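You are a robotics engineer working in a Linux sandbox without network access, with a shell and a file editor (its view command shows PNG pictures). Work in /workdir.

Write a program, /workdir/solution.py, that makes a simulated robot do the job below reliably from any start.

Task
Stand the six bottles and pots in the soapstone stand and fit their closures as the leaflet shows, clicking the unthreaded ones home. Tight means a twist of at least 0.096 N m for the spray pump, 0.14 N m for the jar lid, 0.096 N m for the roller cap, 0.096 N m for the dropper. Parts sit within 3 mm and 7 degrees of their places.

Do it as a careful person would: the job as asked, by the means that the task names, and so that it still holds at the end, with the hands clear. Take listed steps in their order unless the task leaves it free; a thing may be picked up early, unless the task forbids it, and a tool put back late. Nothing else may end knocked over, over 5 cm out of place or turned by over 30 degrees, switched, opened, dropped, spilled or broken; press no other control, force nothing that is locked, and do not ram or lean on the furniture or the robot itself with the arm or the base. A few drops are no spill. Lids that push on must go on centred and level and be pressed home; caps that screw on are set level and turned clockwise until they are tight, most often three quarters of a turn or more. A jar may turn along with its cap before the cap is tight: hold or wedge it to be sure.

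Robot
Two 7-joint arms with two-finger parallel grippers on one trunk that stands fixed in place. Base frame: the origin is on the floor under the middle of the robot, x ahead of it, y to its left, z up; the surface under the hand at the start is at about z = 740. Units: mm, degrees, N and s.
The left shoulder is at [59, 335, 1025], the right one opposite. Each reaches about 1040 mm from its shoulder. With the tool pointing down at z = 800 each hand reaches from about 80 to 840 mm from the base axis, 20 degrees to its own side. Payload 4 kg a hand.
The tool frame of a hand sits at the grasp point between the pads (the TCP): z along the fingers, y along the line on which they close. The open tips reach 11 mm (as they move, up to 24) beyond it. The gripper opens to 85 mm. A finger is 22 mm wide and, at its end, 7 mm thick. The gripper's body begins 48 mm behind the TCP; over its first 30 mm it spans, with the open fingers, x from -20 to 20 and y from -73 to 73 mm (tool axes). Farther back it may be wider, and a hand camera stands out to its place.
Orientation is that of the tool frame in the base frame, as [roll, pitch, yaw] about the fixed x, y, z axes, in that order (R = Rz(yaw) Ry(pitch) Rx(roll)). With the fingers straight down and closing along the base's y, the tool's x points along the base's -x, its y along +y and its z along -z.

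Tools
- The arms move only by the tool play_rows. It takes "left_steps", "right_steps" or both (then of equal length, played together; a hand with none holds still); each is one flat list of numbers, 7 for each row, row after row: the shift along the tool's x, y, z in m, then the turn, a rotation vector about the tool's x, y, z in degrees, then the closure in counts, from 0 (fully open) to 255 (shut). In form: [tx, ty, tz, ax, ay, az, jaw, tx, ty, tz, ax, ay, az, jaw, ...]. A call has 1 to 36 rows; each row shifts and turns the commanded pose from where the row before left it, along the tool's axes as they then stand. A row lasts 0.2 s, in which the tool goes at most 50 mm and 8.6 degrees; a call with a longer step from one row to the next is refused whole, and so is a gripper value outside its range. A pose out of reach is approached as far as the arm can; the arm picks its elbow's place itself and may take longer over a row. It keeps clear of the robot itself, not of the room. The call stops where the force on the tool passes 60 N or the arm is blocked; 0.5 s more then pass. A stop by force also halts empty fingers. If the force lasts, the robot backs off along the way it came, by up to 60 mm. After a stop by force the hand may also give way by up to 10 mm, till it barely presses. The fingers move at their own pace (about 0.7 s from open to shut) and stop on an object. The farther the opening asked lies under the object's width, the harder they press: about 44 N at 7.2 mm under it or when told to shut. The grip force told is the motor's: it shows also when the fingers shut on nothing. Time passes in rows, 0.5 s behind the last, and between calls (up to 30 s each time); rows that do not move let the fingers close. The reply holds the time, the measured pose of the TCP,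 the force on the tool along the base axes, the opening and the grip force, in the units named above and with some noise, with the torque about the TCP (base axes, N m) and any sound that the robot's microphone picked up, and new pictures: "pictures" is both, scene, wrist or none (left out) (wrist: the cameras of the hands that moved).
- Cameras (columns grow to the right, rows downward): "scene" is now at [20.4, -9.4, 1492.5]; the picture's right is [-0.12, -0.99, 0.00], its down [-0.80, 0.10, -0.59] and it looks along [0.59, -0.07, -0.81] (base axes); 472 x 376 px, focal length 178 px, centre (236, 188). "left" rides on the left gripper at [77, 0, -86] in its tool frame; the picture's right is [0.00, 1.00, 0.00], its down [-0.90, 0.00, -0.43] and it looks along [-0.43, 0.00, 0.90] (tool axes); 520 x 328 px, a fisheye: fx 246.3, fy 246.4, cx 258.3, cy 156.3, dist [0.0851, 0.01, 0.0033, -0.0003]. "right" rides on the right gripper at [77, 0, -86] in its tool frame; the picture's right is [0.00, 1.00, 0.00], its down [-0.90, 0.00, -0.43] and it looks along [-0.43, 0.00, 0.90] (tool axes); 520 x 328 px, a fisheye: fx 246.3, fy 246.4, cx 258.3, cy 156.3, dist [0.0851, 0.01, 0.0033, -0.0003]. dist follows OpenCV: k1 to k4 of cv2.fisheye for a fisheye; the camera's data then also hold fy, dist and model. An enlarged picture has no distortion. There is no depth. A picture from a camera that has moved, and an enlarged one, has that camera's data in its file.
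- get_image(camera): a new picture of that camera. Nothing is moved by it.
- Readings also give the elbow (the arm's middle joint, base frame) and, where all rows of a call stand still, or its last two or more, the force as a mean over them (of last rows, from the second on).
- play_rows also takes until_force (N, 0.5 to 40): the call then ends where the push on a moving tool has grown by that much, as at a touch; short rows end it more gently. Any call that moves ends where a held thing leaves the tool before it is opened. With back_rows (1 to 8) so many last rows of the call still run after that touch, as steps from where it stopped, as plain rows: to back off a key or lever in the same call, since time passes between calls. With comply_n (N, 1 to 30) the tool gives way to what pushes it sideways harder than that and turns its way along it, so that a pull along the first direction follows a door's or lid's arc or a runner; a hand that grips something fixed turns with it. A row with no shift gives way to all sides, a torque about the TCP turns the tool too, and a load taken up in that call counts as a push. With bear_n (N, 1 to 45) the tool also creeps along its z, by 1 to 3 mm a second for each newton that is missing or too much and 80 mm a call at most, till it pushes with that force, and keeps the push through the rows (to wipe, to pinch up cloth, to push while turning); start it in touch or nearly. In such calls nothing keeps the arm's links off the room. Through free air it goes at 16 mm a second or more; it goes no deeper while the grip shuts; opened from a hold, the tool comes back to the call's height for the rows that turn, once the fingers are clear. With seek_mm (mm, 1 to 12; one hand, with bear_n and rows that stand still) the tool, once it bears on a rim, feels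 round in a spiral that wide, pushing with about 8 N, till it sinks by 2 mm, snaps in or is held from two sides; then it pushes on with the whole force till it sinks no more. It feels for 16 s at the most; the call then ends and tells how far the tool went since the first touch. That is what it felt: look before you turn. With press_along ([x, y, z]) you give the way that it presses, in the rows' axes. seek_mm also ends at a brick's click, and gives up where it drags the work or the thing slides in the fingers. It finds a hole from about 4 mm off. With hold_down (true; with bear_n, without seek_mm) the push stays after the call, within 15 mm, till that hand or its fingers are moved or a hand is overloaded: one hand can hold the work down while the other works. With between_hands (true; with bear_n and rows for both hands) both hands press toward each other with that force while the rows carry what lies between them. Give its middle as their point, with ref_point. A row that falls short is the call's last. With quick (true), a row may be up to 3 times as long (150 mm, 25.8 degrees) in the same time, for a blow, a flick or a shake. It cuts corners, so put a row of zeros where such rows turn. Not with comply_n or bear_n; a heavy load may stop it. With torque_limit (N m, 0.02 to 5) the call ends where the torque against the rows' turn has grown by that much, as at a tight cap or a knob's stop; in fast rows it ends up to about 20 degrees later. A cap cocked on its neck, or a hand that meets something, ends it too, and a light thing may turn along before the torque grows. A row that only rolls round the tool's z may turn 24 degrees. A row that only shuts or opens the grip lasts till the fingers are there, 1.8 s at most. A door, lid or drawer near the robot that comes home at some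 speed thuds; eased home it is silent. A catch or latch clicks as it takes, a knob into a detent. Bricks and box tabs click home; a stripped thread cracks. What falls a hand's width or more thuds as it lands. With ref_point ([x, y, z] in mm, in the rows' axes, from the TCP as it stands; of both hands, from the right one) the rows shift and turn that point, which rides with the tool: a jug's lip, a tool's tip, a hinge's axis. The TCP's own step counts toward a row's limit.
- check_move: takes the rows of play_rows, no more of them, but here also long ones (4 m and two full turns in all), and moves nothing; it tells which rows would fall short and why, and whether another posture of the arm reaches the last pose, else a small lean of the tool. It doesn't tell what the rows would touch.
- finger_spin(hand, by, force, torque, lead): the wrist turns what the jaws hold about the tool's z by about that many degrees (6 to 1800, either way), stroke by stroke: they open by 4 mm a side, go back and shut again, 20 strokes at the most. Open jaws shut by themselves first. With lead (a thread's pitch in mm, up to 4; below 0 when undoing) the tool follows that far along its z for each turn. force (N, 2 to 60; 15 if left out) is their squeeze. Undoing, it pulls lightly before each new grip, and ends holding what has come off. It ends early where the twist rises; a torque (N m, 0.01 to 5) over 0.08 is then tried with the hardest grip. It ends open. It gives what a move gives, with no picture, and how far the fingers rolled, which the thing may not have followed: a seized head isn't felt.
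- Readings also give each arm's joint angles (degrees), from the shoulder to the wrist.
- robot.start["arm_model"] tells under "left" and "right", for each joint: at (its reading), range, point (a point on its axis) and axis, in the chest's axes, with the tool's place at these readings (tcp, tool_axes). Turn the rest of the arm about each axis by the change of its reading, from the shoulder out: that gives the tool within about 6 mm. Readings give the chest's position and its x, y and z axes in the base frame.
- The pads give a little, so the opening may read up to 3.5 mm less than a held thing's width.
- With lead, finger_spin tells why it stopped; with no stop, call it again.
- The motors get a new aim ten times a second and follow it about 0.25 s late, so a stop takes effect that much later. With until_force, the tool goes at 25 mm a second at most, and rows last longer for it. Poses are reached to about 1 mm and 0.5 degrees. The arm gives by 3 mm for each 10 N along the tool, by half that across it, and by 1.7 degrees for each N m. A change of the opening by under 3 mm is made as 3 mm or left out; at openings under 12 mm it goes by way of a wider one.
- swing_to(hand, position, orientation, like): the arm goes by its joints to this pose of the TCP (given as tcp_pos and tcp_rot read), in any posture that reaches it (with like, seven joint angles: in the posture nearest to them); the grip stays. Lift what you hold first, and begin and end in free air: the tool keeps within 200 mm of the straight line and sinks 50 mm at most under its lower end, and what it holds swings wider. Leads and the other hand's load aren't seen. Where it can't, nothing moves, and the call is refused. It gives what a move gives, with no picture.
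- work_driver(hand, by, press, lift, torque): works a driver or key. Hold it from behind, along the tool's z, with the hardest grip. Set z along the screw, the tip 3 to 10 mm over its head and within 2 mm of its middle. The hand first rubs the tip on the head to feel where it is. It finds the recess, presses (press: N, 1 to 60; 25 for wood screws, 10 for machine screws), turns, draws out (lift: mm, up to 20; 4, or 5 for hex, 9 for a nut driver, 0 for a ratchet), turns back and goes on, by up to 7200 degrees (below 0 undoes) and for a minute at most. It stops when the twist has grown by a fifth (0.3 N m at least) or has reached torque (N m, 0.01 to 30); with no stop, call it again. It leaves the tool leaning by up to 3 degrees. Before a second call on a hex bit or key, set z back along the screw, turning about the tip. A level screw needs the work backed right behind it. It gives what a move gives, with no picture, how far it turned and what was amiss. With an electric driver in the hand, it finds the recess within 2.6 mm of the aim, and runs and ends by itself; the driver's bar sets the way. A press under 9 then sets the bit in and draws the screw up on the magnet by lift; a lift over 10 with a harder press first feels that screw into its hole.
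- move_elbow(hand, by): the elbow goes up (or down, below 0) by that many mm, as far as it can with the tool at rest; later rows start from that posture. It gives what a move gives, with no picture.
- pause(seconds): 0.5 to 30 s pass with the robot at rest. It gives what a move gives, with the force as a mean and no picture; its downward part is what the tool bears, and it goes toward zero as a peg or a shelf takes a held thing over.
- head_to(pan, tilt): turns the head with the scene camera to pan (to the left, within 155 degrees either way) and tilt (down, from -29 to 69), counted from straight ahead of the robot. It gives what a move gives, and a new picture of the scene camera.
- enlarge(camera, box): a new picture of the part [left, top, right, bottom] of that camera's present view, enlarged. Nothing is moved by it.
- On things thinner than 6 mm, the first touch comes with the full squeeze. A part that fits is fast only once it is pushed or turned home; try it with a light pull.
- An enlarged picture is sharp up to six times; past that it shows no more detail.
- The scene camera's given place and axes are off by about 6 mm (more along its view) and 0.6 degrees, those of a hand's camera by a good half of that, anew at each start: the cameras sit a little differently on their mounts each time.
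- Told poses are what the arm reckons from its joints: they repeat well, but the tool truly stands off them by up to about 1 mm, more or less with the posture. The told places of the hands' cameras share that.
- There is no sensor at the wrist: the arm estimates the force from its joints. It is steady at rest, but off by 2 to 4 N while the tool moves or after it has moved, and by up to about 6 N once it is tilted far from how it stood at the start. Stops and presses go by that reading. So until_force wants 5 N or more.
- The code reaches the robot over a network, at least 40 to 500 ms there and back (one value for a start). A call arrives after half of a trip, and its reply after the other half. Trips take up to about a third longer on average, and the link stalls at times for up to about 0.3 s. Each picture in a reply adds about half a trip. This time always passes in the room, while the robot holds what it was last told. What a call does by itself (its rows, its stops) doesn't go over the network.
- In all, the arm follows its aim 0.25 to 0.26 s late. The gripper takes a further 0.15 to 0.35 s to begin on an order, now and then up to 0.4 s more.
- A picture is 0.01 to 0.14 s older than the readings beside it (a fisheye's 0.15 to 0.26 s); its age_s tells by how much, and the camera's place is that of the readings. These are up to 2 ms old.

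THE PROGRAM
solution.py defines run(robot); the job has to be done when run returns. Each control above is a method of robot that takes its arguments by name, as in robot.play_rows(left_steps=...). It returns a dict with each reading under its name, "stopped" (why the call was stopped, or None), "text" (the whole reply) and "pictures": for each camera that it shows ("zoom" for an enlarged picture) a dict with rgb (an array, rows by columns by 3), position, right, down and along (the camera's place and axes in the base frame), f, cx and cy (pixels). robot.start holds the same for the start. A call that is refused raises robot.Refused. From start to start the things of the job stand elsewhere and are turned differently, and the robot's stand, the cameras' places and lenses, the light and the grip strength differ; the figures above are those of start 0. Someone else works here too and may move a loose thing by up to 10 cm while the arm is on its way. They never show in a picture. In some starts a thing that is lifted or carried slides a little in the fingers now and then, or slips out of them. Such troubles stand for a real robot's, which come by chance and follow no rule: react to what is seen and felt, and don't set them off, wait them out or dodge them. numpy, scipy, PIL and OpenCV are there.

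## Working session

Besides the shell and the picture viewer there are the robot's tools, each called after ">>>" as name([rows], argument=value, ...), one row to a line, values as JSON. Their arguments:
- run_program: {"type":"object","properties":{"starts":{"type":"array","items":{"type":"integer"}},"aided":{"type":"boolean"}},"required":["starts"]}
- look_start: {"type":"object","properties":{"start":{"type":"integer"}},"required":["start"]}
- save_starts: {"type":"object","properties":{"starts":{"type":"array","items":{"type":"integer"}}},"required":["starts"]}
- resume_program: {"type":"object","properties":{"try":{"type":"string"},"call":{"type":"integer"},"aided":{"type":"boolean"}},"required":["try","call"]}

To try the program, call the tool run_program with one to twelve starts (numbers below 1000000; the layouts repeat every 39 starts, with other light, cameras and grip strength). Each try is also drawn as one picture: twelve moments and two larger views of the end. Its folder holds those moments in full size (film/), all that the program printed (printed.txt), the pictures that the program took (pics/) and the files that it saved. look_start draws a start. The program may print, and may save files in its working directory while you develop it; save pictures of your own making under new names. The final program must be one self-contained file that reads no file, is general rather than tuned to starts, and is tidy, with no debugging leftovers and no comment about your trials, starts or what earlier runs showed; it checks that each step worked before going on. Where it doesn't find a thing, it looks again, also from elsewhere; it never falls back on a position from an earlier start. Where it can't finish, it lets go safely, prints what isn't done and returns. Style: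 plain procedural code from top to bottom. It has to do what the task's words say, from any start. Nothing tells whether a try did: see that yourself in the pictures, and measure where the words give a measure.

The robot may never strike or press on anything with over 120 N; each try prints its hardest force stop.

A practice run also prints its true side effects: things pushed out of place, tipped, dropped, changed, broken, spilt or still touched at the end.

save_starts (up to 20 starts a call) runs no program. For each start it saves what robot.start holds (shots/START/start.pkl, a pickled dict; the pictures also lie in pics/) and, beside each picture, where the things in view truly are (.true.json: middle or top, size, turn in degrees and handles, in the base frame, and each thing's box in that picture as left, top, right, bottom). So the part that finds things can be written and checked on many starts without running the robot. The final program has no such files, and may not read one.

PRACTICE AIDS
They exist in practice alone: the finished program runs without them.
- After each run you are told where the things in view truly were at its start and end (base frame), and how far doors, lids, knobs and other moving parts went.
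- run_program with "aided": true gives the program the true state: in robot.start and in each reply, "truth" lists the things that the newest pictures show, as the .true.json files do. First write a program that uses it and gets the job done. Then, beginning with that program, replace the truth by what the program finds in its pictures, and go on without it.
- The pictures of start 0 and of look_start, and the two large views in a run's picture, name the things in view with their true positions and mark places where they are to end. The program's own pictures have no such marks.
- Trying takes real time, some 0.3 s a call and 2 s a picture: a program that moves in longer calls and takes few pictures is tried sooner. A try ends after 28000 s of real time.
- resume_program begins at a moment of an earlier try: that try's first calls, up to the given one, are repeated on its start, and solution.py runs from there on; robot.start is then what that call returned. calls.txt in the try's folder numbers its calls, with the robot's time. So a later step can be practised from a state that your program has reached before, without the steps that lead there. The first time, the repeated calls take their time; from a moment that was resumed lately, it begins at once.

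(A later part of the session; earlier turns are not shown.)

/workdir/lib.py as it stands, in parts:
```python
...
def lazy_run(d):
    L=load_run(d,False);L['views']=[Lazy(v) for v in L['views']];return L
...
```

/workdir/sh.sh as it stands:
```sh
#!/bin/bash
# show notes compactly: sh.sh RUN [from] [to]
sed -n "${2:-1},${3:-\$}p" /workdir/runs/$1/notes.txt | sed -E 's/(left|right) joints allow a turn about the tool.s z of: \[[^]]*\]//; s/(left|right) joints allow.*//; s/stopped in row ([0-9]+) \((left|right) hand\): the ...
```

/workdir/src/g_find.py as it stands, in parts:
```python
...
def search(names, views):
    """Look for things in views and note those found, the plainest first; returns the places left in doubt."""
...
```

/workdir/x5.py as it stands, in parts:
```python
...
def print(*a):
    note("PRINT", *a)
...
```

```bash
cd /workdir && W=150 ./sh.sh 026_start63 | sed -n '126,$p' | grep -vE "arrive| grip |  press |last look|stack|label" | grep -nE "jar lid|disc|kohl st|SETBACK|heard|stand |nudge" | cut -c1-150 | head -90; grep -E "^(55[6-9]|58[6-9]) " runs/026_start63/trace.txt | cut -c1-250
```

```text
2:630 1231s v176 stand 0.59 <[573. -3. 761.3] t0.0> <[573.9 -0.8 761.2] t0.0>
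20:702 1386s v191 heard: snap
32:874 1651s v259 review drops inner disc
33:874 1651s v259 review drops jar lid
82:1076 2206s v297 inspect inner disc 0.81 <[738.4 266.5 751.2] t0.0> (0.81 0.81)
83:1076 2206s v297 plan inner disc l c5.8 w12 pl13 pick0 put0 tipz6 None
84:1085 2221s v299 hold inner disc 0.56 0.56 [0.13 -0.43 0.04] [-0.05 0.09 -0. ] 12.00
85:1088 2226s v300 hold inner disc 0.54 0.54 [0.03 -0.49 0.13] [-0.06 0.26 -0. ] 12.00
86:1088 2226s v300 seat inner disc (0.67 0.51) [-0.08 -0.32 0.02] [-0. -0. 0.06]
100:1113 2264s v303 seated inner disc 0.79 (0.94 2.83 0.24) 
101:1113 2264s v303 TRUE inner disc (659.00 15.00 787.00) (780.00 794.00) 0 seat 30.00
102:1113 2264s v303 upright inner disc left 0.00 0 [28. 61. 0. 39. -0. 80. 42.]
114:1139 2309s v306 seated inner disc 0.78 (0.72 2.77 0.05) 
115:1139 2309s v306 TRUE inner disc (659.00 15.00 787.00) (780.00 794.00) 0 seat 30.00
116:1151 2324s v310 inspect jar lid 0.63 <[709.7 135.4 740.9] t0.1> (0.63 0.63)
117:1151 2324s v310 plan jar lid l c1.3 w50 pl13 pick0 put0 tipz2 None
118:1160 2340s v312 hold jar lid 0.62 0.62 [0.07 -0.67 0.08] [0.09 -0.31 0. ] 49.70
119:1165 2348s v313 hold jar lid 0.64 0.64 [0.15 -0.55 -0.03] [0.04 -0.3 0. ] 49.70
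120:1165 2348s v313 seat jar lid (0.75 0.24) [-0.03 0.92 0.02] [0.01 -0.01 -0.04]
122:1170 2357s v314 hold jar lid 0.63 0.63 [-0.3 -0.48 -0.84] [0.06 0.77 -0. ] 49.70
123:1170 2357s v314 seat jar lid (0.25 0.16) [0.68 0.03 -0. ] [0. -0. 0.01]
125:1175 2365s v315 hold jar lid 0.62 0.62 [-0.6 -0.61 -1.33] [0.07 0.74 -0. ] 49.70
126:1175 2365s v315 seat jar lid (0.18 0.21) [0.25 -0.18 0. ] [-0. -0. 0.01]
128:1178 2371s v315 SETBACK jar lid the jar lid does not go in
129:1178 2371s v315 PRINT Setback: the jar lid does not go in.
130:1184 2383s v316 hold jar lid 0.58 0.58 [-0.01 -0.43 -1.72] [0.11 0.23 -0. ] 49.70
132:1198 2407s v319 stand 0.52 <[573.1 -2.8 761.3] t0.0> <[573.9 -0.8 761.2] t0.0>
133:1210 2426s v323 inspect jar lid 0.58 <[709.3 132.6 770.3] t0.5> (0.58 0.03)
134:1210 2426s v323 plan jar lid l c0.6 w50 pl13 pick0 put0 tipz4 None
135:1219 2443s v325 hold jar lid 0.60 0.60 [-0.05 -0.44 -0.03] [0.14 -0.37 0. ] 49.70
136:1224 2450s v326 hold jar lid 0.61 0.61 [-0.09 -0.39 -0.29] [0.16 -0.37 0. ] 49.70
137:1224 2450s v326 seat jar lid (0.35 0.18) [-0.08 0.03 0. ] [-0. -0. 0.01]
139:1229 2457s v327 hold jar lid 0.61 0.61 [-0.02 -0.61 -0.44] [0.18 -0.38 0. ] 49.70
140:1229 2457s v327 seat jar lid (0.27 0.14) [-0.16 0.21 0. ] [0.01 -0. -0.01]
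142:1234 2464s v328 hold jar lid 0.61 0.61 [0.1 -0.39 -0.34] [0.16 -0.37 0. ] 49.70
143:1234 2464s v328 seat jar lid (0.30 0.14) [-0. 0.25 0.01] [0. -0. -0.02]
145:1237 2471s v328 SETBACK jar lid the jar lid does not go in
146:1237 2471s v328 PRINT Setback: the jar lid does not go in.
147:1244 2481s v329 hold jar lid 0.45 0.51 [-1.67 -0.54 -4.56] [0.16 -0.4 0. ] 49.10
149:1258 2506s v332 stand 0.56 <[573.1 -2.7 761.3] t0.0> <[573.9 -0.8 761.2] t0.0>
150:1271 2523s v336 inspect jar lid 0.60 <[708.6 132.1 770.5] t0.7> (0.60 0.02)
151:1271 2523s v336 plan jar lid l c0.8 w50 pl13 pick1 put0 tipz4 None
152:1280 2541s v338 hold jar lid 0.63 0.63 [-0.19 -0.54 -0.2 ] [0.14 -0.63 0. ] 50.10
153:1285 2548s v339 hold jar lid 0.64 0.64 [0.02 -0.54 -0.07] [0.11 -0.74 0. ] 50.10
154:1285 2548s v339 seat jar lid (0.38 0.26) [1.01 0.15 0.01] [-0. -0. -0.04]
156:1290 2554s v340 hold jar lid 0.66 0.66 [0.02 -0.58 -0.13] [0.11 -0.88 0. ] 50.10
157:1290 2554s v340 seat jar lid (0.46 0.24) [0.25 -0.37 -0. ] [-0. 0. -0.07]
159:1295 2562s v341 hold jar lid 0.65 0.65 [0.27 -0.41 -0.08] [0.13 -0.9 0. ] 50.10
160:1295 2562s v341 seat jar lid (0.46 0.24) [0.51 -0.31 0. ] [-0. 0. -0.07]
162:1298 2568s v341 SETBACK jar lid the jar lid does not go in
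163:1298 2568s v341 PRINT Setback: the jar lid does not go in.
164:1305 2577s v342 hold jar lid 0.61 0.61 [-0.34 -0.62 -0.8 ] [0.2 -1.13 0. ] 50.10
166:1319 2602s v345 stand 0.57 <[573. -2.6 761.3] t0.0> <[573.9 -0.8 761.2] t0.0>
167:1332 2628s v349 inspect kohl stick 0.62 <[681.6 -302.6 757. ] t93.2> (0.62 0.62)
168:1332 2628s v349 plan kohl stick r c6.0 w14 pl13 pick12 put15 tipz37
169:1341 2644s v351 hold kohl stick 0.37 0.37 [0.12 0.09 0.23] [-0.04 0.02 0.14] 14.80
170:1344 2648s v352 hold kohl stick 0.44 0.44 [0.28 -0.06 0.34] [-0.11 -0.05 0.39] 14.80
172:1361 2671s v356 inspect kohl stick 0.51 <[605.8 -330.8 756.5] t93.0> (0.51 0.51)
173:1361 2671s v356 plan kohl stick None
174:1361 2671s v356 plan kohl stick nudge r [-22. 0. 0.] lean 0
175:1366 2713s v356 nudged kohl stick False [-22. 0. 0.] [-23.73 -0.85 1.09]
176:1379 2732s v360 inspect kohl stick 0.60 <[585.6 -331. 757.3] t93.3> (-0.12 0.60)
177:1379 2732s v360 plan kohl stick r c5.4 w14 pl13 pick12 put15 tipz39
178:1388 2754s v362 hold kohl stick 0.53 0.53 [-0.26 -0.06 -0.11] [0.07 0.39 0.24] 14.80
179:1394 2770s v363 hold kohl stick 0.42 0.42 [0.19 -0.07 0.06] [0.05 -0.2 0.17] 14.80
181:1410 2794s v367 inspect kohl stick 0.69 <[592.2 -289.7 757.1] t93.2> (0.69 0.69)
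182:1410 2794s v367 plan kohl stick r c5.4 w14 pl13 pick12 put15 tipz37
183:1419 2810s v369 hold kohl stick 0.51 0.51 [-0.17 -0.16 -0.1 ] [0.05 0.15 0.19] 14.80
184:1422 2814s v370 hold kohl stick 0.50 0.50 [-0.07 -0.09 -0.04] [0.06 0.19 0.23] 14.80
186:1438 2841s v374 inspect kohl stick 0.63 <[591.5 -260.5 757. ] t92.8> (0.63 0.63)
187:1438 2841s v374 plan kohl stick r c5.4 w14 pl13 pick12 put15 tipz39
188:1447 2857s v376 hold kohl stick 0.48 0.48 [-0.18 -0.28 -0.06] [0.03 0.4 0.11] 14.80
189:1450 2861s v377 hold kohl stick 0.46 0.46 [0.04 -0.27 0.13] [0.03 0.49 0.1 ] 14.80
191:1466 2886s v381 inspect kohl stick 0.57 <[574. -235.2 756.4] t92.5> (0.57 0.57)
192:1466 2886s v381 plan kohl stick None
193:1466 2886s v381 plan kohl stick nudge r [18. -13. 0.] lean 0
194:1471 2928s v381 nudged kohl stick False [17.8 -12.93 0. ] [18.01 -13.34 -1.31]
195:1482 2945s v384 stand 0.89 <[572.2 -1.8 761.3] t0.0> <[573.9 -0.8 761.2] t0.0>
196:1495 2964s v388 inspect kohl stick 0.50 <[590.2 -233.1 757.4] t93.8> (0.42 0.50)
197:1495 2964s v388 plan kohl stick r c4.9 w14 pl13 pick11 put15 tipz37
198:1504 2981s v390 hold kohl stick 0.51 0.51 [0.1 -0.46 -0.14] [-0. -0.05 -0.01] 14.80
199:1507 2985s v391 hold kohl stick 0.53 0.53 [-0.06 -0.04 -0.25] [0.05 -0.15 0.17] 14.80
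201:1523 3011s v395 inspect kohl stick 0.64 <[592.5 -289.4 757.5] t93.4> (0.64 0.64)
202:1523 3011s v395 plan kohl stick r c5.3 w14 pl13 pick12 put15 tipz39
203:1532 3031s v397 hold kohl stick 0.53 0.53 [-0.15 -0.37 -0.23] [-0.02 0.27 -0.06] 14.80
204:1538 3047s v398 hold kohl stick 0.55 0.55 [0.16 0.28 0.18] [0.07 0.53 0.24] 14.80
206:1554 3072s v402 inspect kohl stick 0.57 <[591.6 -331. 757.1] t93.2> (0.57 0.57)
207:1554 3072s v402 plan kohl stick r c6.0 w14 pl13 pick12 put15 tipz37
208:1563 3088s v404 hold kohl stick 0.53 0.53 [-0.36 -0.07 -0.22] [0.08 0.4 0.3 ] 14.80
209:1565 3091s v404 SETBACK kohl stick the right hand did not get there: stopped (right hand): the held thing left the tool; the commanded pose is now
557 1071.5 play l {'until_force': 9} [698.7 343.1 784.2] F[ 0.5  1.  -0.2] w38.7/39 g0.1 J[ -7.  58.   2.  64. -19.  57. -88.]  stopped in row 12 (left hand): the force on the tool changed by as much as was asked; the commanded pose now lies on the r
558 1072.5 play l  [698.9 343.1 785.1] F[0.9 0.4 0.3] w38.7/39 g0.1 J[ -7.  58.   2.  64. -19.  57. -88.]  
559 1075.3 play l {'until_force': 20} [695.3 350.5 822.3] F[1.  0.2 0. ] w38.7/39 g0.0 J[ -8.  54.   2.  64. -19.  61. -88.]  
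587 1138.8 play l {'until_force': 9} [697.8 342.  786.3] F[ 1.4  0.9 -0.8] w38.7/39 g0.1 J[ -9.  57.  -1.  65. -16.  57. -89.]  stopped in row 12 (left hand): the force on the tool changed by as much as was asked; the commanded pose now lies on the r
588 1139.8 play l  [698.1 341.7 787.7] F[0.9 3.  0.2] w39.3/39 g0.5 J[ -9.  57.  -1.  64. -16.  57. -89.]  
589 1142.4 play l {'until_force': 20} [694.7 348.5 821.4] F[1.5 0.9 0.6] w38.7/39 g0.0 J[ -9.  54.  -1.  64. -16.  61. -90.]  
```

View /workdir/runs/026_start63/film.png

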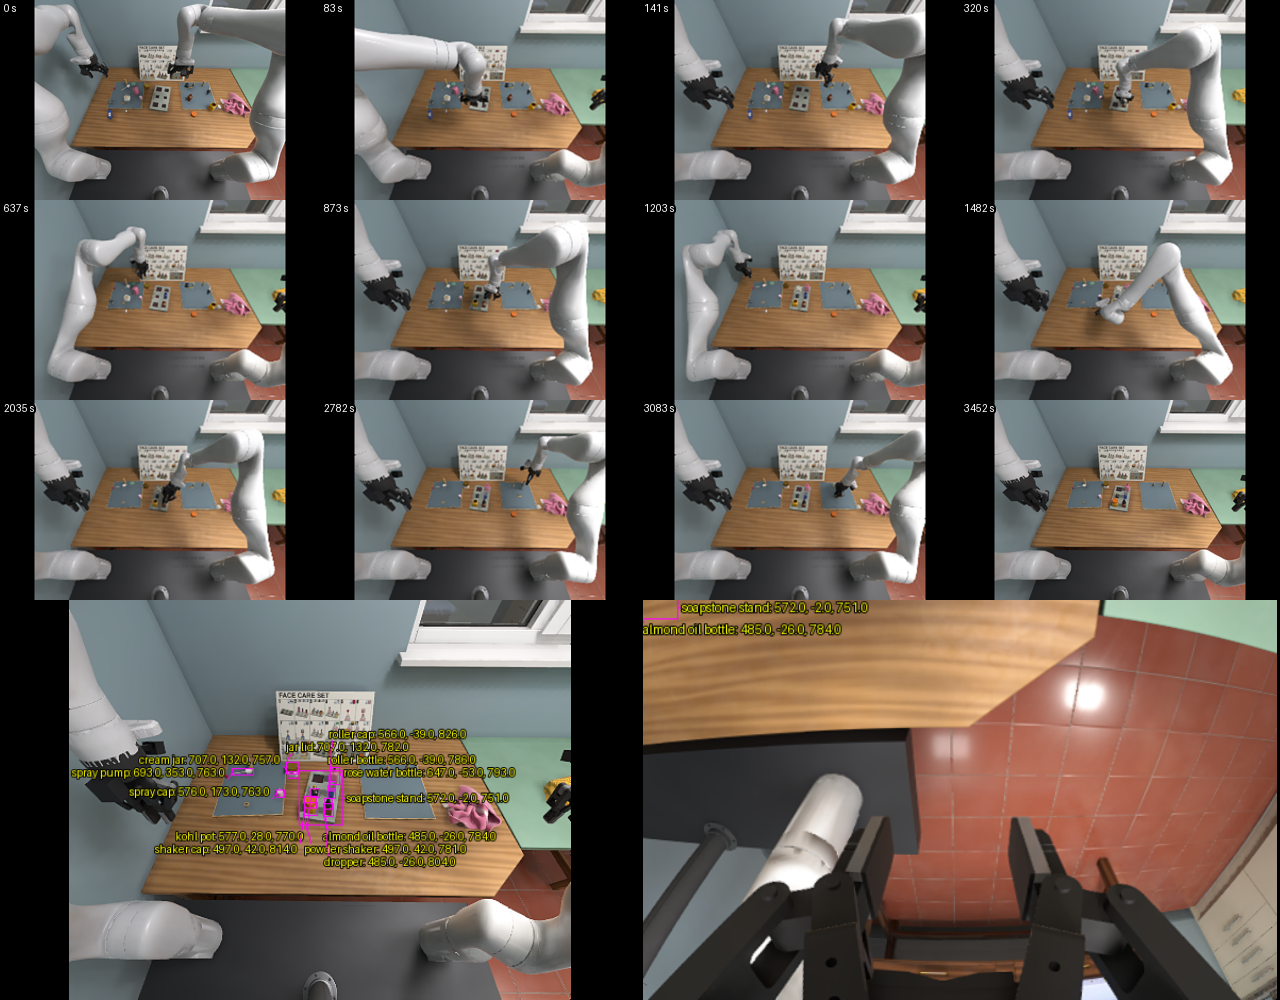

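```bash
cd /workdir && W=170 ./sh.sh 026_start63 | awk '$1>=1088 && $1<=1240' | grep -vE "arrive|last look|stack|label|PRINT" | cut -c1-130 | head -60; awk '$1>=1160 && $1<=1190' runs/026_start63/trace.txt | sed -E 's/J\[[^]]*\]//' | cut -c1-170; ls runs/026_start63/pics | wc -l; cat lib.py | head -70
```

```text
1088 2226s v300 hold inner disc 0.54 0.54 [0.03 -0.49 0.13] [-0.06 0.26 -0. ] 12.00
1088 2226s v300 seat inner disc (0.67 0.51) [-0.08 -0.32 0.02] [-0. -0. 0.06]
1090 2231s v300 down [0.59 0.12 2.76] [1. -0.3 -0.5] 12.00 False
1091 2233s v300 press 9 [0. -0.1 -0.1] [-0.9 1.1 9.4] False
1092 2234s v300 press 15 [0. -0.1 -0.1] [-2.6 1.1 14.4] False
1093 2236s v300 press 22 [0. -0.1 -0.2] [-4.1 1.7 22.1] False
1094 2237s v300 press 30 [-0.1 -0.1 -0.3] [-5.3 1.9 28.9] False
1095 2238s v300 press 38 [-0.3 0. -1.7] [-4.5 2.6 34. ] False
1096 2240s v300 press 45 [-0.5 0.1 -1.8] [-4.9 3. 42.8] False
1097 2241s v300 press 45 [-0.4 0. -1.8] [-5.9 3.7 45.5] False
1098 2243s v300 press 31 [-0.4 0. -1.8] [-2.1 0.9 32.9] False
1099 2244s v300 press 21 [-0.3 -0.1 -1.8] [-1.4 1.1 22.6] False
1100 2245s v300 press 12 [-0.2 -0.1 -1.8] [0.4 0.4 12.8] False
1101 2247s v300 press 5 [-0.2 -0.1 -1.8] [1.5 -0.8 5.5] False
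1101 2247s v300 pressed [0.71 -0.18 0.97] [1.5 -0.8 5.5] 12.00 False
1113 2264s v303 seated inner disc 0.79 (0.94 2.83 0.24) 
1113 2264s v303 TRUE inner disc (659.00 15.00 787.00) (780.00 794.00) 0 seat 30.00
1113 2264s v303 upright inner disc left 0.00 0 [28. 61. 0. 39. -0. 80. 42.]
1117 2277s v303 press 9 [0. -0.1 -0.1] [-2.9 2.6 8.7] False
1118 2278s v303 press 15 [0. -0.1 -0.2] [-3.9 2.6 14.6] False
1119 2280s v303 press 22 [-0.1 0. -0.2] [-4. 2.4 20.1] False
1120 2281s v303 press 30 [-0.2 0. -0.3] [-4.6 3.8 28.2] False
1121 2283s v303 press 38 [-0.4 0.1 -0.4] [-3.8 2.6 35.6] False
1122 2284s v303 press 45 [-0.5 0.1 -0.5] [-6.5 3.6 44.9] False
1123 2286s v303 press 45 [-0.5 0. -0.5] [-6.3 3.4 44.8] False
1124 2287s v303 press 31 [-0.3 -0.1 -0.4] [-4.4 2.2 33. ] False
1125 2289s v303 press 21 [-0.3 -0.2 -0.3] [-2.2 1.5 23.1] False
1126 2290s v303 press 12 [-0.1 -0.2 -0.1] [-2. 0.8 14.3] False
1127 2292s v303 press 5 [-0.2 -0.2 -0.1] [1. -0.7 6.1] False
1139 2309s v306 seated inner disc 0.78 (0.72 2.77 0.05) 
1139 2309s v306 TRUE inner disc (659.00 15.00 787.00) (780.00 794.00) 0 seat 30.00
1151 2324s v310 inspect jar lid 0.63 <[709.7 135.4 740.9] t0.1> (0.63 0.63)
1151 2324s v310 plan jar lid l c1.3 w50 pl13 pick0 put0 tipz2 None
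1157 2337s v311 grip jar lid 50.00 49.70 17.70 (0.40 0.40 0.60)
1160 2340s v312 hold jar lid 0.62 0.62 [0.07 -0.67 0.08] [0.09 -0.31 0. ] 49.70
1165 2348s v313 hold jar lid 0.64 0.64 [0.15 -0.55 -0.03] [0.04 -0.3 0. ] 49.70
1165 2348s v313 seat jar lid (0.75 0.24) [-0.03 0.92 0.02] [0.01 -0.01 -0.04]
1167 2354s v313 down [-0.39 -0.83 11.71] [-1.3 -0.5 -3.6] 49.70 False
1170 2357s v314 hold jar lid 0.63 0.63 [-0.3 -0.48 -0.84] [0.06 0.77 -0. ] 49.70
1170 2357s v314 seat jar lid (0.25 0.16) [0.68 0.03 -0. ] [0. -0. 0.01]
1172 2362s v314 down [0.27 0.05 19.42] [0. -1.8 1.2] 49.70 False
1175 2365s v315 hold jar lid 0.62 0.62 [-0.6 -0.61 -1.33] [0.07 0.74 -0. ] 49.70
1175 2365s v315 seat jar lid (0.18 0.21) [0.25 -0.18 0. ] [-0. -0. 0.01]
1177 2370s v315 down [-0.34 0.06 18.91] [0.8 0.3 -1. ] 49.70 False
1178 2371s v315 SETBACK jar lid the jar lid does not go in
1184 2383s v316 hold jar lid 0.58 0.58 [-0.01 -0.43 -1.72] [0.11 0.23 -0. ] 49.70
1186 2388s v316 put down 39.21 [-0.58 -3.05 27.12]
1198 2407s v319 stand 0.52 <[573.1 -2.8 761.3] t0.0> <[573.9 -0.8 761.2] t0.0>
1210 2426s v323 inspect jar lid 0.58 <[709.3 132.6 770.3] t0.5> (0.58 0.03)
1210 2426s v323 plan jar lid l c0.6 w50 pl13 pick0 put0 tipz4 None
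1216 2440s v324 grip jar lid 50.00 49.70 17.60 (1.30 0.70 -0.10)
1219 2443s v325 hold jar lid 0.60 0.60 [-0.05 -0.44 -0.03] [0.14 -0.37 0. ] 49.70
1224 2450s v326 hold jar lid 0.61 0.61 [-0.09 -0.39 -0.29] [0.16 -0.37 0. ] 49.70
1224 2450s v326 seat jar lid (0.35 0.18) [-0.08 0.03 0. ] [-0. -0. 0.01]
1226 2455s v326 down [-0.91 -0.31 19.39] [0.8 0.1 1. ] 49.70 False
1229 2457s v327 hold jar lid 0.61 0.61 [-0.02 -0.61 -0.44] [0.18 -0.38 0. ] 49.70
1229 2457s v327 seat jar lid (0.27 0.14) [-0.16 0.21 0. ] [0.01 -0. -0.01]
1231 2462s v327 down [-0.52 -0.81 19.14] [0. -0.1 0.8] 49.70 False
1234 2464s v328 hold jar lid 0.61 0.61 [0.1 -0.39 -0.34] [0.16 -0.37 0. ] 49.70
1234 2464s v328 seat jar lid (0.30 0.14) [-0. 0.25 0.01] [0. -0. -0.02]
1161 2342.1 play l  [709.5 135.4 899.8] F[ 0.3  0.7 -2.9] w49.7/46 g18.1   
1162 2343.7 swin l  [659.3  15.6 899.1] F[ 0.9 -1.2 -0.2] w49.7/46 g18.3   
1163 2347.2 play l {'until_force': 16} [659.5  16.7 835.3] F[ 0.7 -0.7 -0.3] w49.7/46 g17.8   
1166 2350.8 play l {'until_force': 14} [658.8  16.6 821.1] F[ 1.1 -0.2 -0.8] w49.7/46 g17.4   
1167 2354.1 play l {'until_force': 7} [659.1  16.  808.6] F[-1.3 -0.5 -3.6] w49.7/46 g18.1   stopped in row 13 (left hand): the force on the tool changed by as much as wa
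1168 2356.1 play l  [658.3  15.6 815. ] F[-0.5  2.2 -1.1] w49.7/46 g17.0   
1171 2360.1 play l {'until_force': 14} [660.3  16.6 815.9] F[-0.3 -1.2 -0.2] w49.7/46 g16.8   
1172 2362.4 play l {'until_force': 11} [660.3  16.2 815.5] F[ 0.  -1.8  1.2] w49.7/46 g17.2   stopped in row 7 (left hand): the force on the tool changed by as much as wa
1173 2363.6 play l  [661.   17.1 821.7] F[ 0.5  1.2 -3.3] w49.7/46 g17.6   
1176 2366.9 play l {'until_force': 14} [660.1  15.6 820.4] F[ 1.2  1.2 -2. ] w49.7/46 g17.2   
1177 2370.2 play l {'until_force': 15} [659.9  15.9 814.5] F[ 0.8  0.3 -1. ] w49.7/46 g17.1   stopped in row 12 (left hand): the force on the tool changed by as much as w
1178 2371.4 play l  [660.2  16.5 821.6] F[ 1.1  0.8 -3.1] w49.7/46 g17.6   
1180 2374.1 play l  [660.   15.9 846.2] F[ 0.9  1.  -1.8] w49.7/46 g17.2   
1181 2380.8 play l {'until_force': 16} [709.7 132.9 792.4] F[-0.2 -2.5  3.3] w49.7/46 g17.4   
1182 2382.0 play l  [709.7 133.1 792.5] F[0.8 0.  2.7] w49.7/46 g17.5   
1185 2385.8 play l {'until_force': 14} [709.7 133.4 790.1] F[ 1.8  1.2 -1.3] w49.7/46 g16.7   stopped in row 4 (left hand): the force on the tool changed by as much as wa
1186 2387.5 play l {'until_force': 6} [709. 132. 790.] F[ 0.1 -0.7 -1.4] w49.7/46 g18.5   stopped in row 4 (left hand): the force on the tool changed by as much as was as
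1187 2388.8 play l  [709. 132. 790.] F[-0.2 -0.4 -1.2] w58.8/59 g0.1   
1188 2390.6 play l  [708.9 132.  835.2] F[ 1.1  0.3 -1.4] w58.8/59 g0.0   
1189 2394.4 play l {'until_force': 15} [708.8 130.9 894.9] F[ 0.1  1.  -3. ] w58.8/59 g0.2   
1190 2396.8 play l  [ 681.3  103.4 1032.8] F[ 0.8 -0.4 -0.3] w58.8/59 g0.0   
906
import glob,pickle,time,sys,json
for _f in sorted(glob.glob('/workdir/src/[a-x]_*.py')): exec(compile(open(_f).read(),_f,'exec'))
from dev import load,truth,tile,ortho
from PIL import Image
np.set_printoptions(precision=2,suppress=True,linewidth=170)
for _s in PARTS.values(): prepare_shape(_s)
def start_of(s):
    st=pickle.load(open(f'/workdir/shots/{s%39}/start.pkl','rb'));NOW.update(st);learn_arms(st);learn_cameras(st)
    ROOM.clear();ROOM.update(top=740.,fixtures={},boards={});POSES.clear();HELD.clear()
    return st
def load_run(d,images=True):
    d='/workdir/runs/'+d
    L=pickle.load(open(d+'/log.pkl','rb'))
    for k,g in (('ROOM',ROOM),('POSES',POSES),('CAMERAS',CAMERAS),('ARMS',ARMS),('NOW',NOW)): g.clear();g.update(L[k])
    F=sorted([f for f in glob.glob(d+'/pics/*.png') if '/000_' not in f],key=lambda f:int(f.split('/')[-1].split('_')[0]))
    if len(F)!=len(L['views']): print('COUNT',len(F),len(L['views']))
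    for v,f in zip(L['views'],F):
        v['file']=f
        if images: v['rgb']=np.array(Image.open(v['file']).convert('RGB'))
    return L
def pix(v):
    if 'rgb' not in v: v['rgb']=np.array(Image.open(v['file']).convert('RGB'))
    return v
def draw(v,name,pose,col=(255,0,0),im=None,k=1,reach=1.2,show_found=False):
    im=cv2.resize(v['rgb'],None,fx=k,fy=k,interpolation=cv2.INTER_CUBIC) if im is None else im
    m=match_edges(name,pose,v,reach)
    for p,n,o,s in zip(m['pixels'],m['normals'],m['offsets'],m['strength']):
        if show_found and s>6: cv2.circle(im,tuple(((p+o*n)*k-.5).round().astype(int).tolist()),0,(0,255,0),-1)
        cv2.circle(im,tuple((p*k-.5).round().astype(int).tolist()),0 if k<2 else 1,col,-1)
    return im
def survey_of(d):
    L=load_run(d);V=[v for v in L['views'] if v['tag']=='survey']
    for h in HANDS:
        W=[v for v in L['views'] if v['hand']==h and v['tag'] in('cal','survey')]
        for v in W: v['pose']=v['told']@CAMERAS[h]['fix']
        calibrate(h,W)
    for k,b in ROOM['boards'].items():
        b=fit('board',b,V,(20,12,6,3,1.5),(30,30,2,.2,.2,3));ROOM['boards'][k]=b;ROOM['fixtures'][k]=prism(b,*BOARD['half'],-10,0)
    return L,V
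def crop(v,name,pose,size=150,col=(255,0,0),r=None,**kw):
    c=placed(pose,UP*PARTS[name]['height']/2);r=r or np.hypot(PARTS[name]['height']/2,PARTS[name]['radius']*1.3)*1.15+2
    p=project(v,c);h=r*v['f']/np.linalg.norm(c-v['pose'][:3,3]);k=size/(2*h)
    M=np.array([[k,0,-(p[0]-h)*k+.5*k-.5],[0,k,-(p[1]-h)*k+.5*k-.5]]);im=cv2.warpAffine(v['rgb'],M,(size,size),flags=cv2.INTER_CUBIC)
    im=(255*(im/255.)**.8).astype('u1')
    if col is not None:
      m=match_edges(name,pose,v,1.2)
      for q in m['pixels']:
        x,y=((q-p+h)*k-.5).round().astype(int)
        if 0<=x<size and 0<=y<size: im[y,x]=col
    return im
def err(name,pose,T):
    if name not in T: return None
    t=T[name];c=placed(pose,UP*PARTS[name]['height']/2)
    return np.r_[c-t['centre'],angle_between(pose[:3,2],UP)-t['tilt']]

def note(*a): pass
def state(d,label,k=0):
    L=load_run(d,False);C=[c for c in pickle.load(open(f'/workdir/runs/{d}/checks.pkl','rb')) if c[1]==label or c[0]==label][k]
    for key,v in C[2].items():
        g=globals()[key];g.clear();g.extend(v) if key=='DONE' else g.update(v)
    return L
def plot(c,r=110,size=330):
    im=np.full((size,size,3),255,'u1');k=size/2/r
    P=lambda p:(np.array([c[1]-p[...,1],c[0]-p[...,0]]).T*k+size/2).round().astype(np.int32)
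    for n,rows in [(n,[row]) for n,row in ROOM['fixtures'].items() if n in(0,1,'leaflet')]+[(n,part_prisms(n,p)) for n,p in POSES.items()]:
        for row in rows:
            ring=ring_points([(0,row[12],row[15])])[0][0]*[1,row[13]/row[12],0]
            pts=np.r_[ring+UP*row[14],ring-UP*row[14]]@row[:9].reshape(3,3).T+row[9:12]
            cv2.polylines(im,[cv2.convexHull(P(pts))],True,(200,0,0) if n in GRIPS else (0,0,200) if n in SLEEVES else (0,150,0),1)
    return im
```

```bash
cd /workdir && grep -E "^(1167|557) " runs/026_start63/trace.txt | cut -c90-400; sed -n 1,140p src/c_motion.py
```

```text
J[ -7.  58.   2.  64. -19.  57. -88.]  stopped in row 12 (left hand): the force on the tool changed by as much as was asked; the commanded pose now lies on the row's line, as far along as the tool got
1 J[27. 64. -0. 44. -1. 73. 72.]  stopped in row 13 (left hand): the force on the tool changed by as much as was asked; the commanded pose now lies on the row's line, as far along as the tool got


def call(control, **arguments):
    try:
        reply = getattr(LINK["robot"], control)(**arguments)
    except LINK["robot"].Refused as refusal:
        raise Setback(f"{control} was refused: {refusal}")
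    NOW.update(reply)
    if any(line.startswith("heard") and ("snap" in line or "click" in line) for line in reply["text"].splitlines()):
        LINK["clicked"] = True
    return reply


def tool(hand):
    return frame(Rotation.from_euler("xyz", NOW[hand + "_tcp_rot"], degrees=True).as_matrix(), NOW[hand + "_tcp_pos"])


def angles(hand):
    return np.array(NOW[hand + "_joint angles"], float)


def width(hand):
    return float(np.clip(NOW[hand + "_gripper_width"], 0, 85))


def force_on(hand):
    return np.array(NOW[hand + "_wrist_force"], float)


def other(hand):
    return HANDS[hand == "left"]


def note_berth(hand):
    """Note where an arm stands, with a wide berth round it for the other arm to keep away from."""
    points = forward(hand, angles(hand)[None])[0][0]
    corners = [*points[[1, 3, 5]], tool(hand)[:3, 3]]
    rows = ROOM["berths"][hand] = []
    for start, end, radius in zip(corners[:-1], corners[1:], (85, 85, 125)):
        axes = Rotation.align_vectors([end - start], [UP])[0].as_matrix()
        rows.append(prism(frame(axes, start), radius, radius, -60, np.linalg.norm(end - start) + 45, radius))


def obstacles(hand=None, skip=()):
    """All that is in the way, with the other arm at its rest if a hand is named."""
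    rows = [row for name, row in ROOM["fixtures"].items() if name not in skip] + (ROOM["berths"][other(hand)] if hand else [])
    for name, pose in POSES.items():
        if name not in skip:
            rows += part_prisms(name, pose)
    return np.array(rows)


def towel_rounds():
    return np.array([ROOM["fixtures"][name] for name in TOWEL["rounds"] if name in ROOM["fixtures"]]).reshape(-1, 16)


def part_clusters(name, pose):
    skin = PARTS[name]["skin"]
    thirds = np.array_split(skin[np.argsort(skin[:, 2], kind="stable")], 3)
    return placed(pose, [third[np.linspace(0, len(third) - 1, 152).astype(int)] for third in thirds])


def hand_clusters(opening, held=None):
    """Clusters of points on a hand and on what it holds, in the tool frame."""
    return np.concatenate([hand_points(opening), part_clusters(*held)]) if held else hand_points(opening)


def carried(hand):
    return hand_clusters(width(hand), HELD.get(hand))


def arm_gaps(hand, joints, prisms):
    balls = arm_balls(hand, joints)
    prisms = prisms[prisms[:, 12:15].max(axis=1) > 25]
    gaps = prism_distance(balls.reshape(-1, 3), prisms).min(axis=0).reshape(len(joints), -1)
    return gaps.min(axis=1) - 50


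def path_gaps(hand, joints, clusters, prisms, slack=0.0):
    """How far the hand with its load, and the arm with some slack, keep from the prisms in each posture."""
    gaps = nearest(tool_poses(hand, joints), clusters, prisms).min(axis=1)
    return np.minimum(gaps, arm_gaps(hand, joints, prisms) - 8 + slack)


def best_postures(hand, poses, near, prisms):
    """For each tool pose the handiest joint angles and a cost, which is infinite out of reach."""
    poses = np.asarray(poses)
    best, cost = np.zeros((len(poses), 7)), np.full(len(poses), np.inf)
    for swivel in (0, 22, -22, 45, -45, 70, -70):
        todo = np.nonzero(cost > abs(swivel) / 30)[0]
        for joints, room in zip(*postures(hand, poses[todo], swivel)) if len(todo) else ():
            gap = np.full(len(todo), -1.0)
            if (room > 6).any():
                gap[room > 6] = arm_gaps(hand, joints[room > 6], prisms)
            price = (abs(swivel) / 30 + np.abs(joints - near).max(axis=1) / 120 + np.maximum(0, 20 - room) / 7
                     + np.maximum(0, 45 - gap) / 12 + np.maximum(0, 20 - np.abs(joints[:, 5])) / 12
                     + np.maximum(0, 32 - joints[:, 3]) / 6)
            better = (gap > 20) & (joints[:, 3] > 18) & (price < cost[todo])
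            best[todo[better]], cost[todo[better]] = joints[better], price[better]
    return best, cost


def between(start, end, step=10.0, angle=4.0):
    """Poses along the straight way from start to end, both included."""
    twist, shift = turn_between(start, end), end[:3, 3] - start[:3, 3]
    count = int(max(1, np.ceil(np.linalg.norm(shift) / step), np.ceil(np.linalg.norm(twist) / angle)))
    return np.array([frame(start[:3, :3] @ turn(twist * share), start[:3, 3] + shift * share)
                     for share in np.linspace(0, 1, count + 1)])


def follow(hand, joints, start, end):
    """The joint angles that rows from start to end will pass through, or None where the arm can't follow."""
    path = [np.asarray(joints, float)]
    least = min(2, joint_room(hand, path[0]) - 1.5)
    poses = between(start, end, 12, 5)
    fastest = 4.5 + np.linalg.norm(turn_between(poses[0], poses[1]))
    for pose in poses[1:]:
        joints, miss = solve_joints(hand, pose[None], path[-1][None], 6)
        if miss[0] > 1 or joint_room(hand, joints[0]) < least or joints[0, 3] < min(12, path[0][3] - 1) \
                or abs(joints[0, 4] - path[-1][4]) > fastest:
            return None
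        path.append(joints[0])


def play(hand, rows, **options):
    """Play rows of shift (mm) and turn (degrees); returns the last reply."""
    counts = int(round(np.clip(255 * (1 - JAWS[hand] / 85), 0, 255)))
    for at in range(0, len(rows), 36):
        steps = [float(x) for row in rows[at:at + 36] for x in (*np.divide(row[:3], 1000), *row[3:], counts)]
        reply = call("play_rows", **{hand + "_steps": steps}, **options)
        if reply["stopped"]:
            break
    return reply


def rows_between(start, end, step, angle):
    poses = between(start, end, step, angle)
    return [[*(inverse(a) @ b)[:3, 3], *turn_between(a, b)] for a, b in zip(poses[:-1], poses[1:])]
```

```bash
cd /workdir && cat > t92.py <<'E'
import glob,re,collections,numpy as np
D=collections.defaultdict(list)
for f in sorted(glob.glob('runs/02[1456]_*/notes.txt')):
    name=None
    for l in open(f):
        m=re.search(r'CHECKPOINT begin (.*)',l)
        if m: name=m.group(1);k=0
        m=re.search(r'v\d+ down \[([^\]]*)\]',l)
        if m:
            v=np.array(m.group(1).split(),float);D[name].append((k,v[2],f.split('/')[1]));k+=1
for n,v in D.items():
    a=np.array([x[1] for x in v if x[0]==0]);print(n,len(a),np.percentile(a,[0,10,50,75,90,100]).round(1),'later',[round(x[1],1) for x in v if x[0]>0][:22])
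E
python3 t92.py
```

```text
almond oil bottle 37 [-0.8 -0.5 -0.   0.2  1.3 19.8] later [np.float64(19.7), np.float64(19.5), np.float64(-0.2), np.float64(-0.2)]
roller bottle 41 [-0.4  0.1  0.8  1.3  8.8 11.9] later [np.float64(0.7), np.float64(0.8), np.float64(3.8), np.float64(3.5), np.float64(2.3), np.float64(-0.0), np.float64(0.7), np.float64(1.3), np.float64(0.2)]
rose water bottle 34 [-1.5 -0.7  0.4  0.6  7.8 10.8] later [np.float64(0.7), np.float64(-1.3), np.float64(-0.8), np.float64(10.7), np.float64(0.1), np.float64(0.3)]
powder shaker 36 [-1.2 -0.9 -0.   0.3  1.4 10.8] later [np.float64(0.6), np.float64(-0.7), np.float64(-0.1)]
kohl pot 40 [-1.1 -0.6 -0.3  0.2  7.9 10.7] later [np.float64(-0.5), np.float64(8.2), np.float64(-0.4), np.float64(-0.6), np.float64(-0.6), np.float64(-0.8), np.float64(-0.6), np.float64(-1.0)]
cream jar 37 [-1.1 -0.6  0.1  0.4 10.  11.8] later [np.float64(1.0), np.float64(-0.7), np.float64(-0.5), np.float64(0.8), np.float64(0.2), np.float64(11.4), np.float64(1.5), np.float64(10.1), np.float64(9.0)]
spray pump 33 [3.7 5.4 6.2 6.8 7.  7.6] later []
spray nozzle 32 [4.6 5.  5.8 6.  6.3 7. ] later []
spray cap 32 [1.2 1.5 2.  2.8 5.6 6.3] later []
roller ball insert 42 [0.2 1.  2.  5.6 6.5 8.3] later [np.float64(5.5), np.float64(5.9), np.float64(5.6), np.float64(5.5), np.float64(5.0), np.float64(4.8), np.float64(0.5)]
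roller cap 29 [ 5.1  6.4  7.   7.5  8.  13.3] later [np.float64(4.4)]
dropper 36 [5.4 5.5 6.  6.4 6.8 7.7] later []
inner disc 35 [0.4 0.8 1.4 2.  2.2 4. ] later []
jar lid 37 [ 4.5  4.9  5.4  5.9  7.  20.3] later [np.float64(19.4), np.float64(18.9), np.float64(19.1), np.float64(14.6), np.float64(20.1), np.float64(19.5)]
kohl stick 39 [-0.3  0.7  1.1  1.7  2.2  3.1] later []
sifter 36 [0.3 0.6 1.  1.2 1.4 3.3] later []
shaker cap 36 [0.6 0.7 1.  1.3 1.4 1.6] later []
```

```bash
cd /workdir && sed -n 140,269p src/c_motion.py; sed -n '70,$p' lib.py; cat t63.py | head -30
```

```text
def check_arrival(hand, goal, reply):
    if reply["stopped"] or np.linalg.norm(tool(hand)[:3, 3] - goal[:3, 3]) > 4 or \
            np.linalg.norm(turn_between(tool(hand), goal)) > 3:
        raise Setback(f"the {hand} hand did not get there: {reply['stopped']}")


def glide(hand, goal, step=40.0, angle=8.0):
    """Go straight to a pose; an arm that starts under strain needs a second go."""
    reply = play(hand, rows_between(tool(hand), goal, step, angle))
    if not reply["stopped"] and np.linalg.norm(tool(hand)[:3, 3] - goal[:3, 3]) > 2:
        reply = play(hand, rows_between(tool(hand), goal, min(step, 10), angle))
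    check_arrival(hand, goal, reply)


def feel(hand, goal, force, step=4.0):
    """Go straight toward a goal until something is touched; returns how far short of it the hand is left, at ease."""
    way = unit((goal - tool(hand))[:3, 3])
    stopped = play(hand, rows_between(tool(hand), goal, step, 2), until_force=force)["stopped"]
    short = float(way @ (goal - tool(hand))[:3, 3])
    if not stopped and short > 1.5:
        play(hand, [[*-way @ tool(hand)[:3, :3] * short / 2, 0, 0, 0]] * 2)
    return short


def set_jaws(hand, opening):
    JAWS[hand] = opening
    return play(hand, [np.zeros(6)])


def swing(hand, joints, goal):
    """Go by the joints, in pieces so short that the robot takes them and the arm keeps to the way that was checked."""
    start, done = angles(hand), 0.0
    longest = [36] * 6 + [75] if hand in HELD else [70] * 6 + [360]
    piece = 1 / (int((np.abs(joints - start) / longest).max()) + 1)
    while done < 0.999:
        like = start + (done + piece) * (joints - start)
        pose = goal if done + piece > 0.999 else tool_poses(hand, like[None])[0]
        try:
            reply = call("swing_to", hand=hand, position=pose[:3, 3].tolist(), like=like.tolist(),
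                         orientation=Rotation.from_matrix(pose[:3, :3]).as_euler("xyz", True).tolist())
        except Setback:
            note("REFUSED", angles(hand), like, list(HELD))
            if piece * np.abs(joints - start).max() < 6:
                raise
            piece /= 2
            continue
        check_arrival(hand, pose, reply)
        done += piece


def joint_line(hand, start, end):
    coarse = tool_poses(hand, np.linspace(start, end, 9))[:, :3, 3]
    length = np.linalg.norm(np.diff(coarse, axis=0), axis=1).sum() + 2.5 * np.abs(end - start).max()
    return np.linspace(start, end, int(length / 12) + 2)


def route(hand, start, goal, clusters, prisms):
    """Legs (pose, joint angles or None for a straight line) from one (pose, joint angles) to another, or None.

    A part in the hand may slide, so it gets more room where there is more."""
    def gap(path):
        return -1.0 if path is None else path_gaps(hand, path, clusters, prisms, slack).min()

    slack, ample = max(0, 23 - arm_gaps(hand, start[1][None], prisms)[0]), 28 if hand in HELD else 12
    margins = [gap(joints[None]) - 1.5 for _, joints in (start, goal)]
    straight = follow(hand, start[1], start[0], goal[0]) if np.abs(goal[1] - start[1]).max() < 60 else None
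    direct = straight is not None and np.abs(straight[-1] - goal[1]).max() < 14
    if direct and gap(straight) > max(min(*margins, ample), 5):
        return [(goal[0], None)]
    legs = [(goal[0], None)] if direct and gap(straight) > 12 else None
    for rise in (0, 50, 110, 180, 260):
        level = min(start[0][2, 3], goal[0][2, 3]) + rise
        tops = [shifted(pose, UP * max(0, level - pose[2, 3])) for pose, _ in (start, goal)]
        lifts = [follow(hand, joints, pose, top) for (pose, joints), top in zip((start, goal), tops)]
        if any(lift is None or gap(lift) < min(margin, 12) for lift, margin in zip(lifts, margins)):
            break
        room = gap(joint_line(hand, lifts[0][-1], lifts[1][-1]))
        if room > (ample if legs else 12):
            legs = [(tops[0], None), (tops[1], lifts[1][-1]), (goal[0], None)]
        if room > ample:
            break
    return legs


def free_way(hand, start, goal, clusters, prisms):
    """A route that leads clear of everything, by way of a stop high up if need be; or None."""
    legs = route(hand, start, goal, clusters, prisms)
    side = 1 if hand == "left" else -1
    for pose in [frame(hand_down(yaw), [420, side * y, 1080]) for y in (130, 260) for yaw in (0, 90, -90)]:
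        if legs is None:
            stop = pose, postures(hand, pose[None], 0)[0][0, 0]
            last = route(hand, stop, goal, clusters, prisms)
            first = last and route(hand, start, stop, clusters, prisms)
            legs = first and first + last
    return legs


def travel(hand, goal, posture=None):
    """Bring the hand to a pose in free air without touching anything."""
    prisms = obstacles(hand)
    if posture is None:
        posture, cost = (row[0] for row in best_postures(hand, [goal], angles(hand), prisms))
        if not np.isfinite(cost):
            raise Setback(f"the {hand} hand can't reach {goal[:3, 3].round()}")
    legs = free_way(hand, (tool(hand), angles(hand)), (goal, posture), carried(hand), prisms)
    if legs is None:
        raise Setback(f"the {hand} hand has no free way to {goal[:3, 3].round()}")
    for pose, joints in legs:
        if joints is not None:
            swing(hand, joints, pose)
        elif hand in HELD and pose[2, 3] < min(tool(hand)[2, 3] - 5, ROOM["top"] + 200):
            if feel(hand, pose, 16, 5) > 12:
                raise Setback(f"the {HELD[hand][0]} met something on its way")
        elif np.linalg.norm(pose[:3, 3] - tool(hand)[:3, 3]) > 2 or np.linalg.norm(turn_between(pose, tool(hand))) > 1:
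            glide(hand, pose)


def rest(hand):
    """Take an arm out of the way, to its own side."""
    goal = frame(hand_down(0, -10), REST[hand])
    if np.linalg.norm(tool(hand)[:3, 3] - goal[:3, 3]) > 20:
        travel(hand, goal)
        note_berth(hand)


def engage(hand):
    """Make room for a hand to work."""
    rest(other(hand))
    return im
def found(s):
    D=pickle.load(open(f'/workdir/found/{s}.pkl','rb'))
    for k in('POSES','ROOM','ARMS','CAMERAS','NOW'): g=globals()[k];g.clear();g.update(D[k])
    DONE.clear();HELD.clear();SNAGS.clear();return D
def survey_views(s):
    import os
    d=[x for x in sorted(glob.glob(f'/workdir/runs/01[0567]_start{s}')) if os.path.exists(x+'/log.pkl')][-1].split('/')[-1]
    V=load_run(d)['views'];found(s);W=[]
    for h in HANDS:
        A=[v for v in V[:66] if v['hand']==h and v['tag'] in('cal','survey')][7:]
        for v in A: v['pose']=v['told']@CAMERAS[h]['fix']
        W+=A
    return W
class Lazy(dict):
    def __missing__(s,k):
        if k=='rgb': s['rgb']=np.array(Image.open(s['file']).convert('RGB'));return s['rgb']
        raise KeyError(k)
def lazy_run(d):
    L=load_run(d,False);L['views']=[Lazy(v) for v in L['views']];return L
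def shows(v,p,b=30):
    q=project(v,np.asarray(p,float));return bool(((q>b)&(q<2*v['centre']-b)).all())
exec(open('fake.py').read())
def at(d,label,k=0):
    state(d,label,k);SNAGS.clear();JAWS.update(left=85,right=85)
    for h in HANDS:
        g=frame(hand_down(0,-10),REST[h]);put(h,g,postures(h,g[None],0)[0][0,0]);NOW[h+'_gripper_width']=85;note_berth(h)
def ease(name,pose,goals,most_lean=95,rise=48):
    POSES[name]=pose
    grips, sizes, grip_cost = grip_table(name);starts=spun(pose,24)
    picks=(starts[:,None]@grips).reshape(-1,4,4);puts=(goals[:,None]@grips).reshape(-1,4,4)
    a=room_costs(picks,np.tile(sizes,24),[name],65,13);b=room_costs(puts,np.tile(sizes,len(goals)),[name],most_lean,8)
    tilt=np.degrees(np.arctan2(-grips[:,0,2],-grips[:,2,2])).round()
    f=lambda c:sorted(set(tilt[np.isfinite(c).reshape(-1,len(grips)).any(0)].astype(int).tolist()))
    print('room pick',f(a),'put',f(b))
    for h in HANDS: print(h,'pick',f(reach_costs(h,picks,a)[0]),'put',f(reach_costs(h,puts,b,rise)[0]))
if sys.argv[0]=='t63.py':
    at('021_start4','begin kohl stick',1);n='kohl stick'
    ease(n,POSES[n],spun(home(n),24))
    at('021_start4','begin kohl stick',0)
    ease(n,POSES[n],spun(home(n),24))
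    t=time.time();p=plan_detour(n);print(time.time()-t,describe(p),p['rest'][:3,2:].T)
    ease(n,p['rest'],spun(home(n),24));print(describe(plan_fitting(n)))
```

```bash
cd /workdir && cat > t93.py <<'E'
exec(open('lib.py').read())
L=lazy_run('026_start63');V=L['views']
ims=[cv2.resize(V[k]['rgb'],(330,330)) for k in (148,149,152,153,154,155,156,164)]
Image.fromarray(np.vstack([np.hstack(ims[:4]),np.hstack(ims[4:])])).save('pics/a.png')
print(V[156]['poses']['spray pump'],[ (n,p[:3,3].round()) for n,p in V[156]['poses'].items() if np.linalg.norm(p[:2,3]-[698,343])<130])
E
python3 t93.py
```

```text
[[  0.01   0.96   0.28 680.04]
 [  0.01   0.28  -0.96 402.52]
 [ -1.     0.01  -0.   764.32]
 [  0.     0.     0.     1.  ]] [('inner disc', array([729., 252., 751.])), ('spray pump', array([680., 403., 764.])), ('long sleeve', array([714., 309., 750.])), ('spray nozzle', array([671., 415., 750.]))]
```

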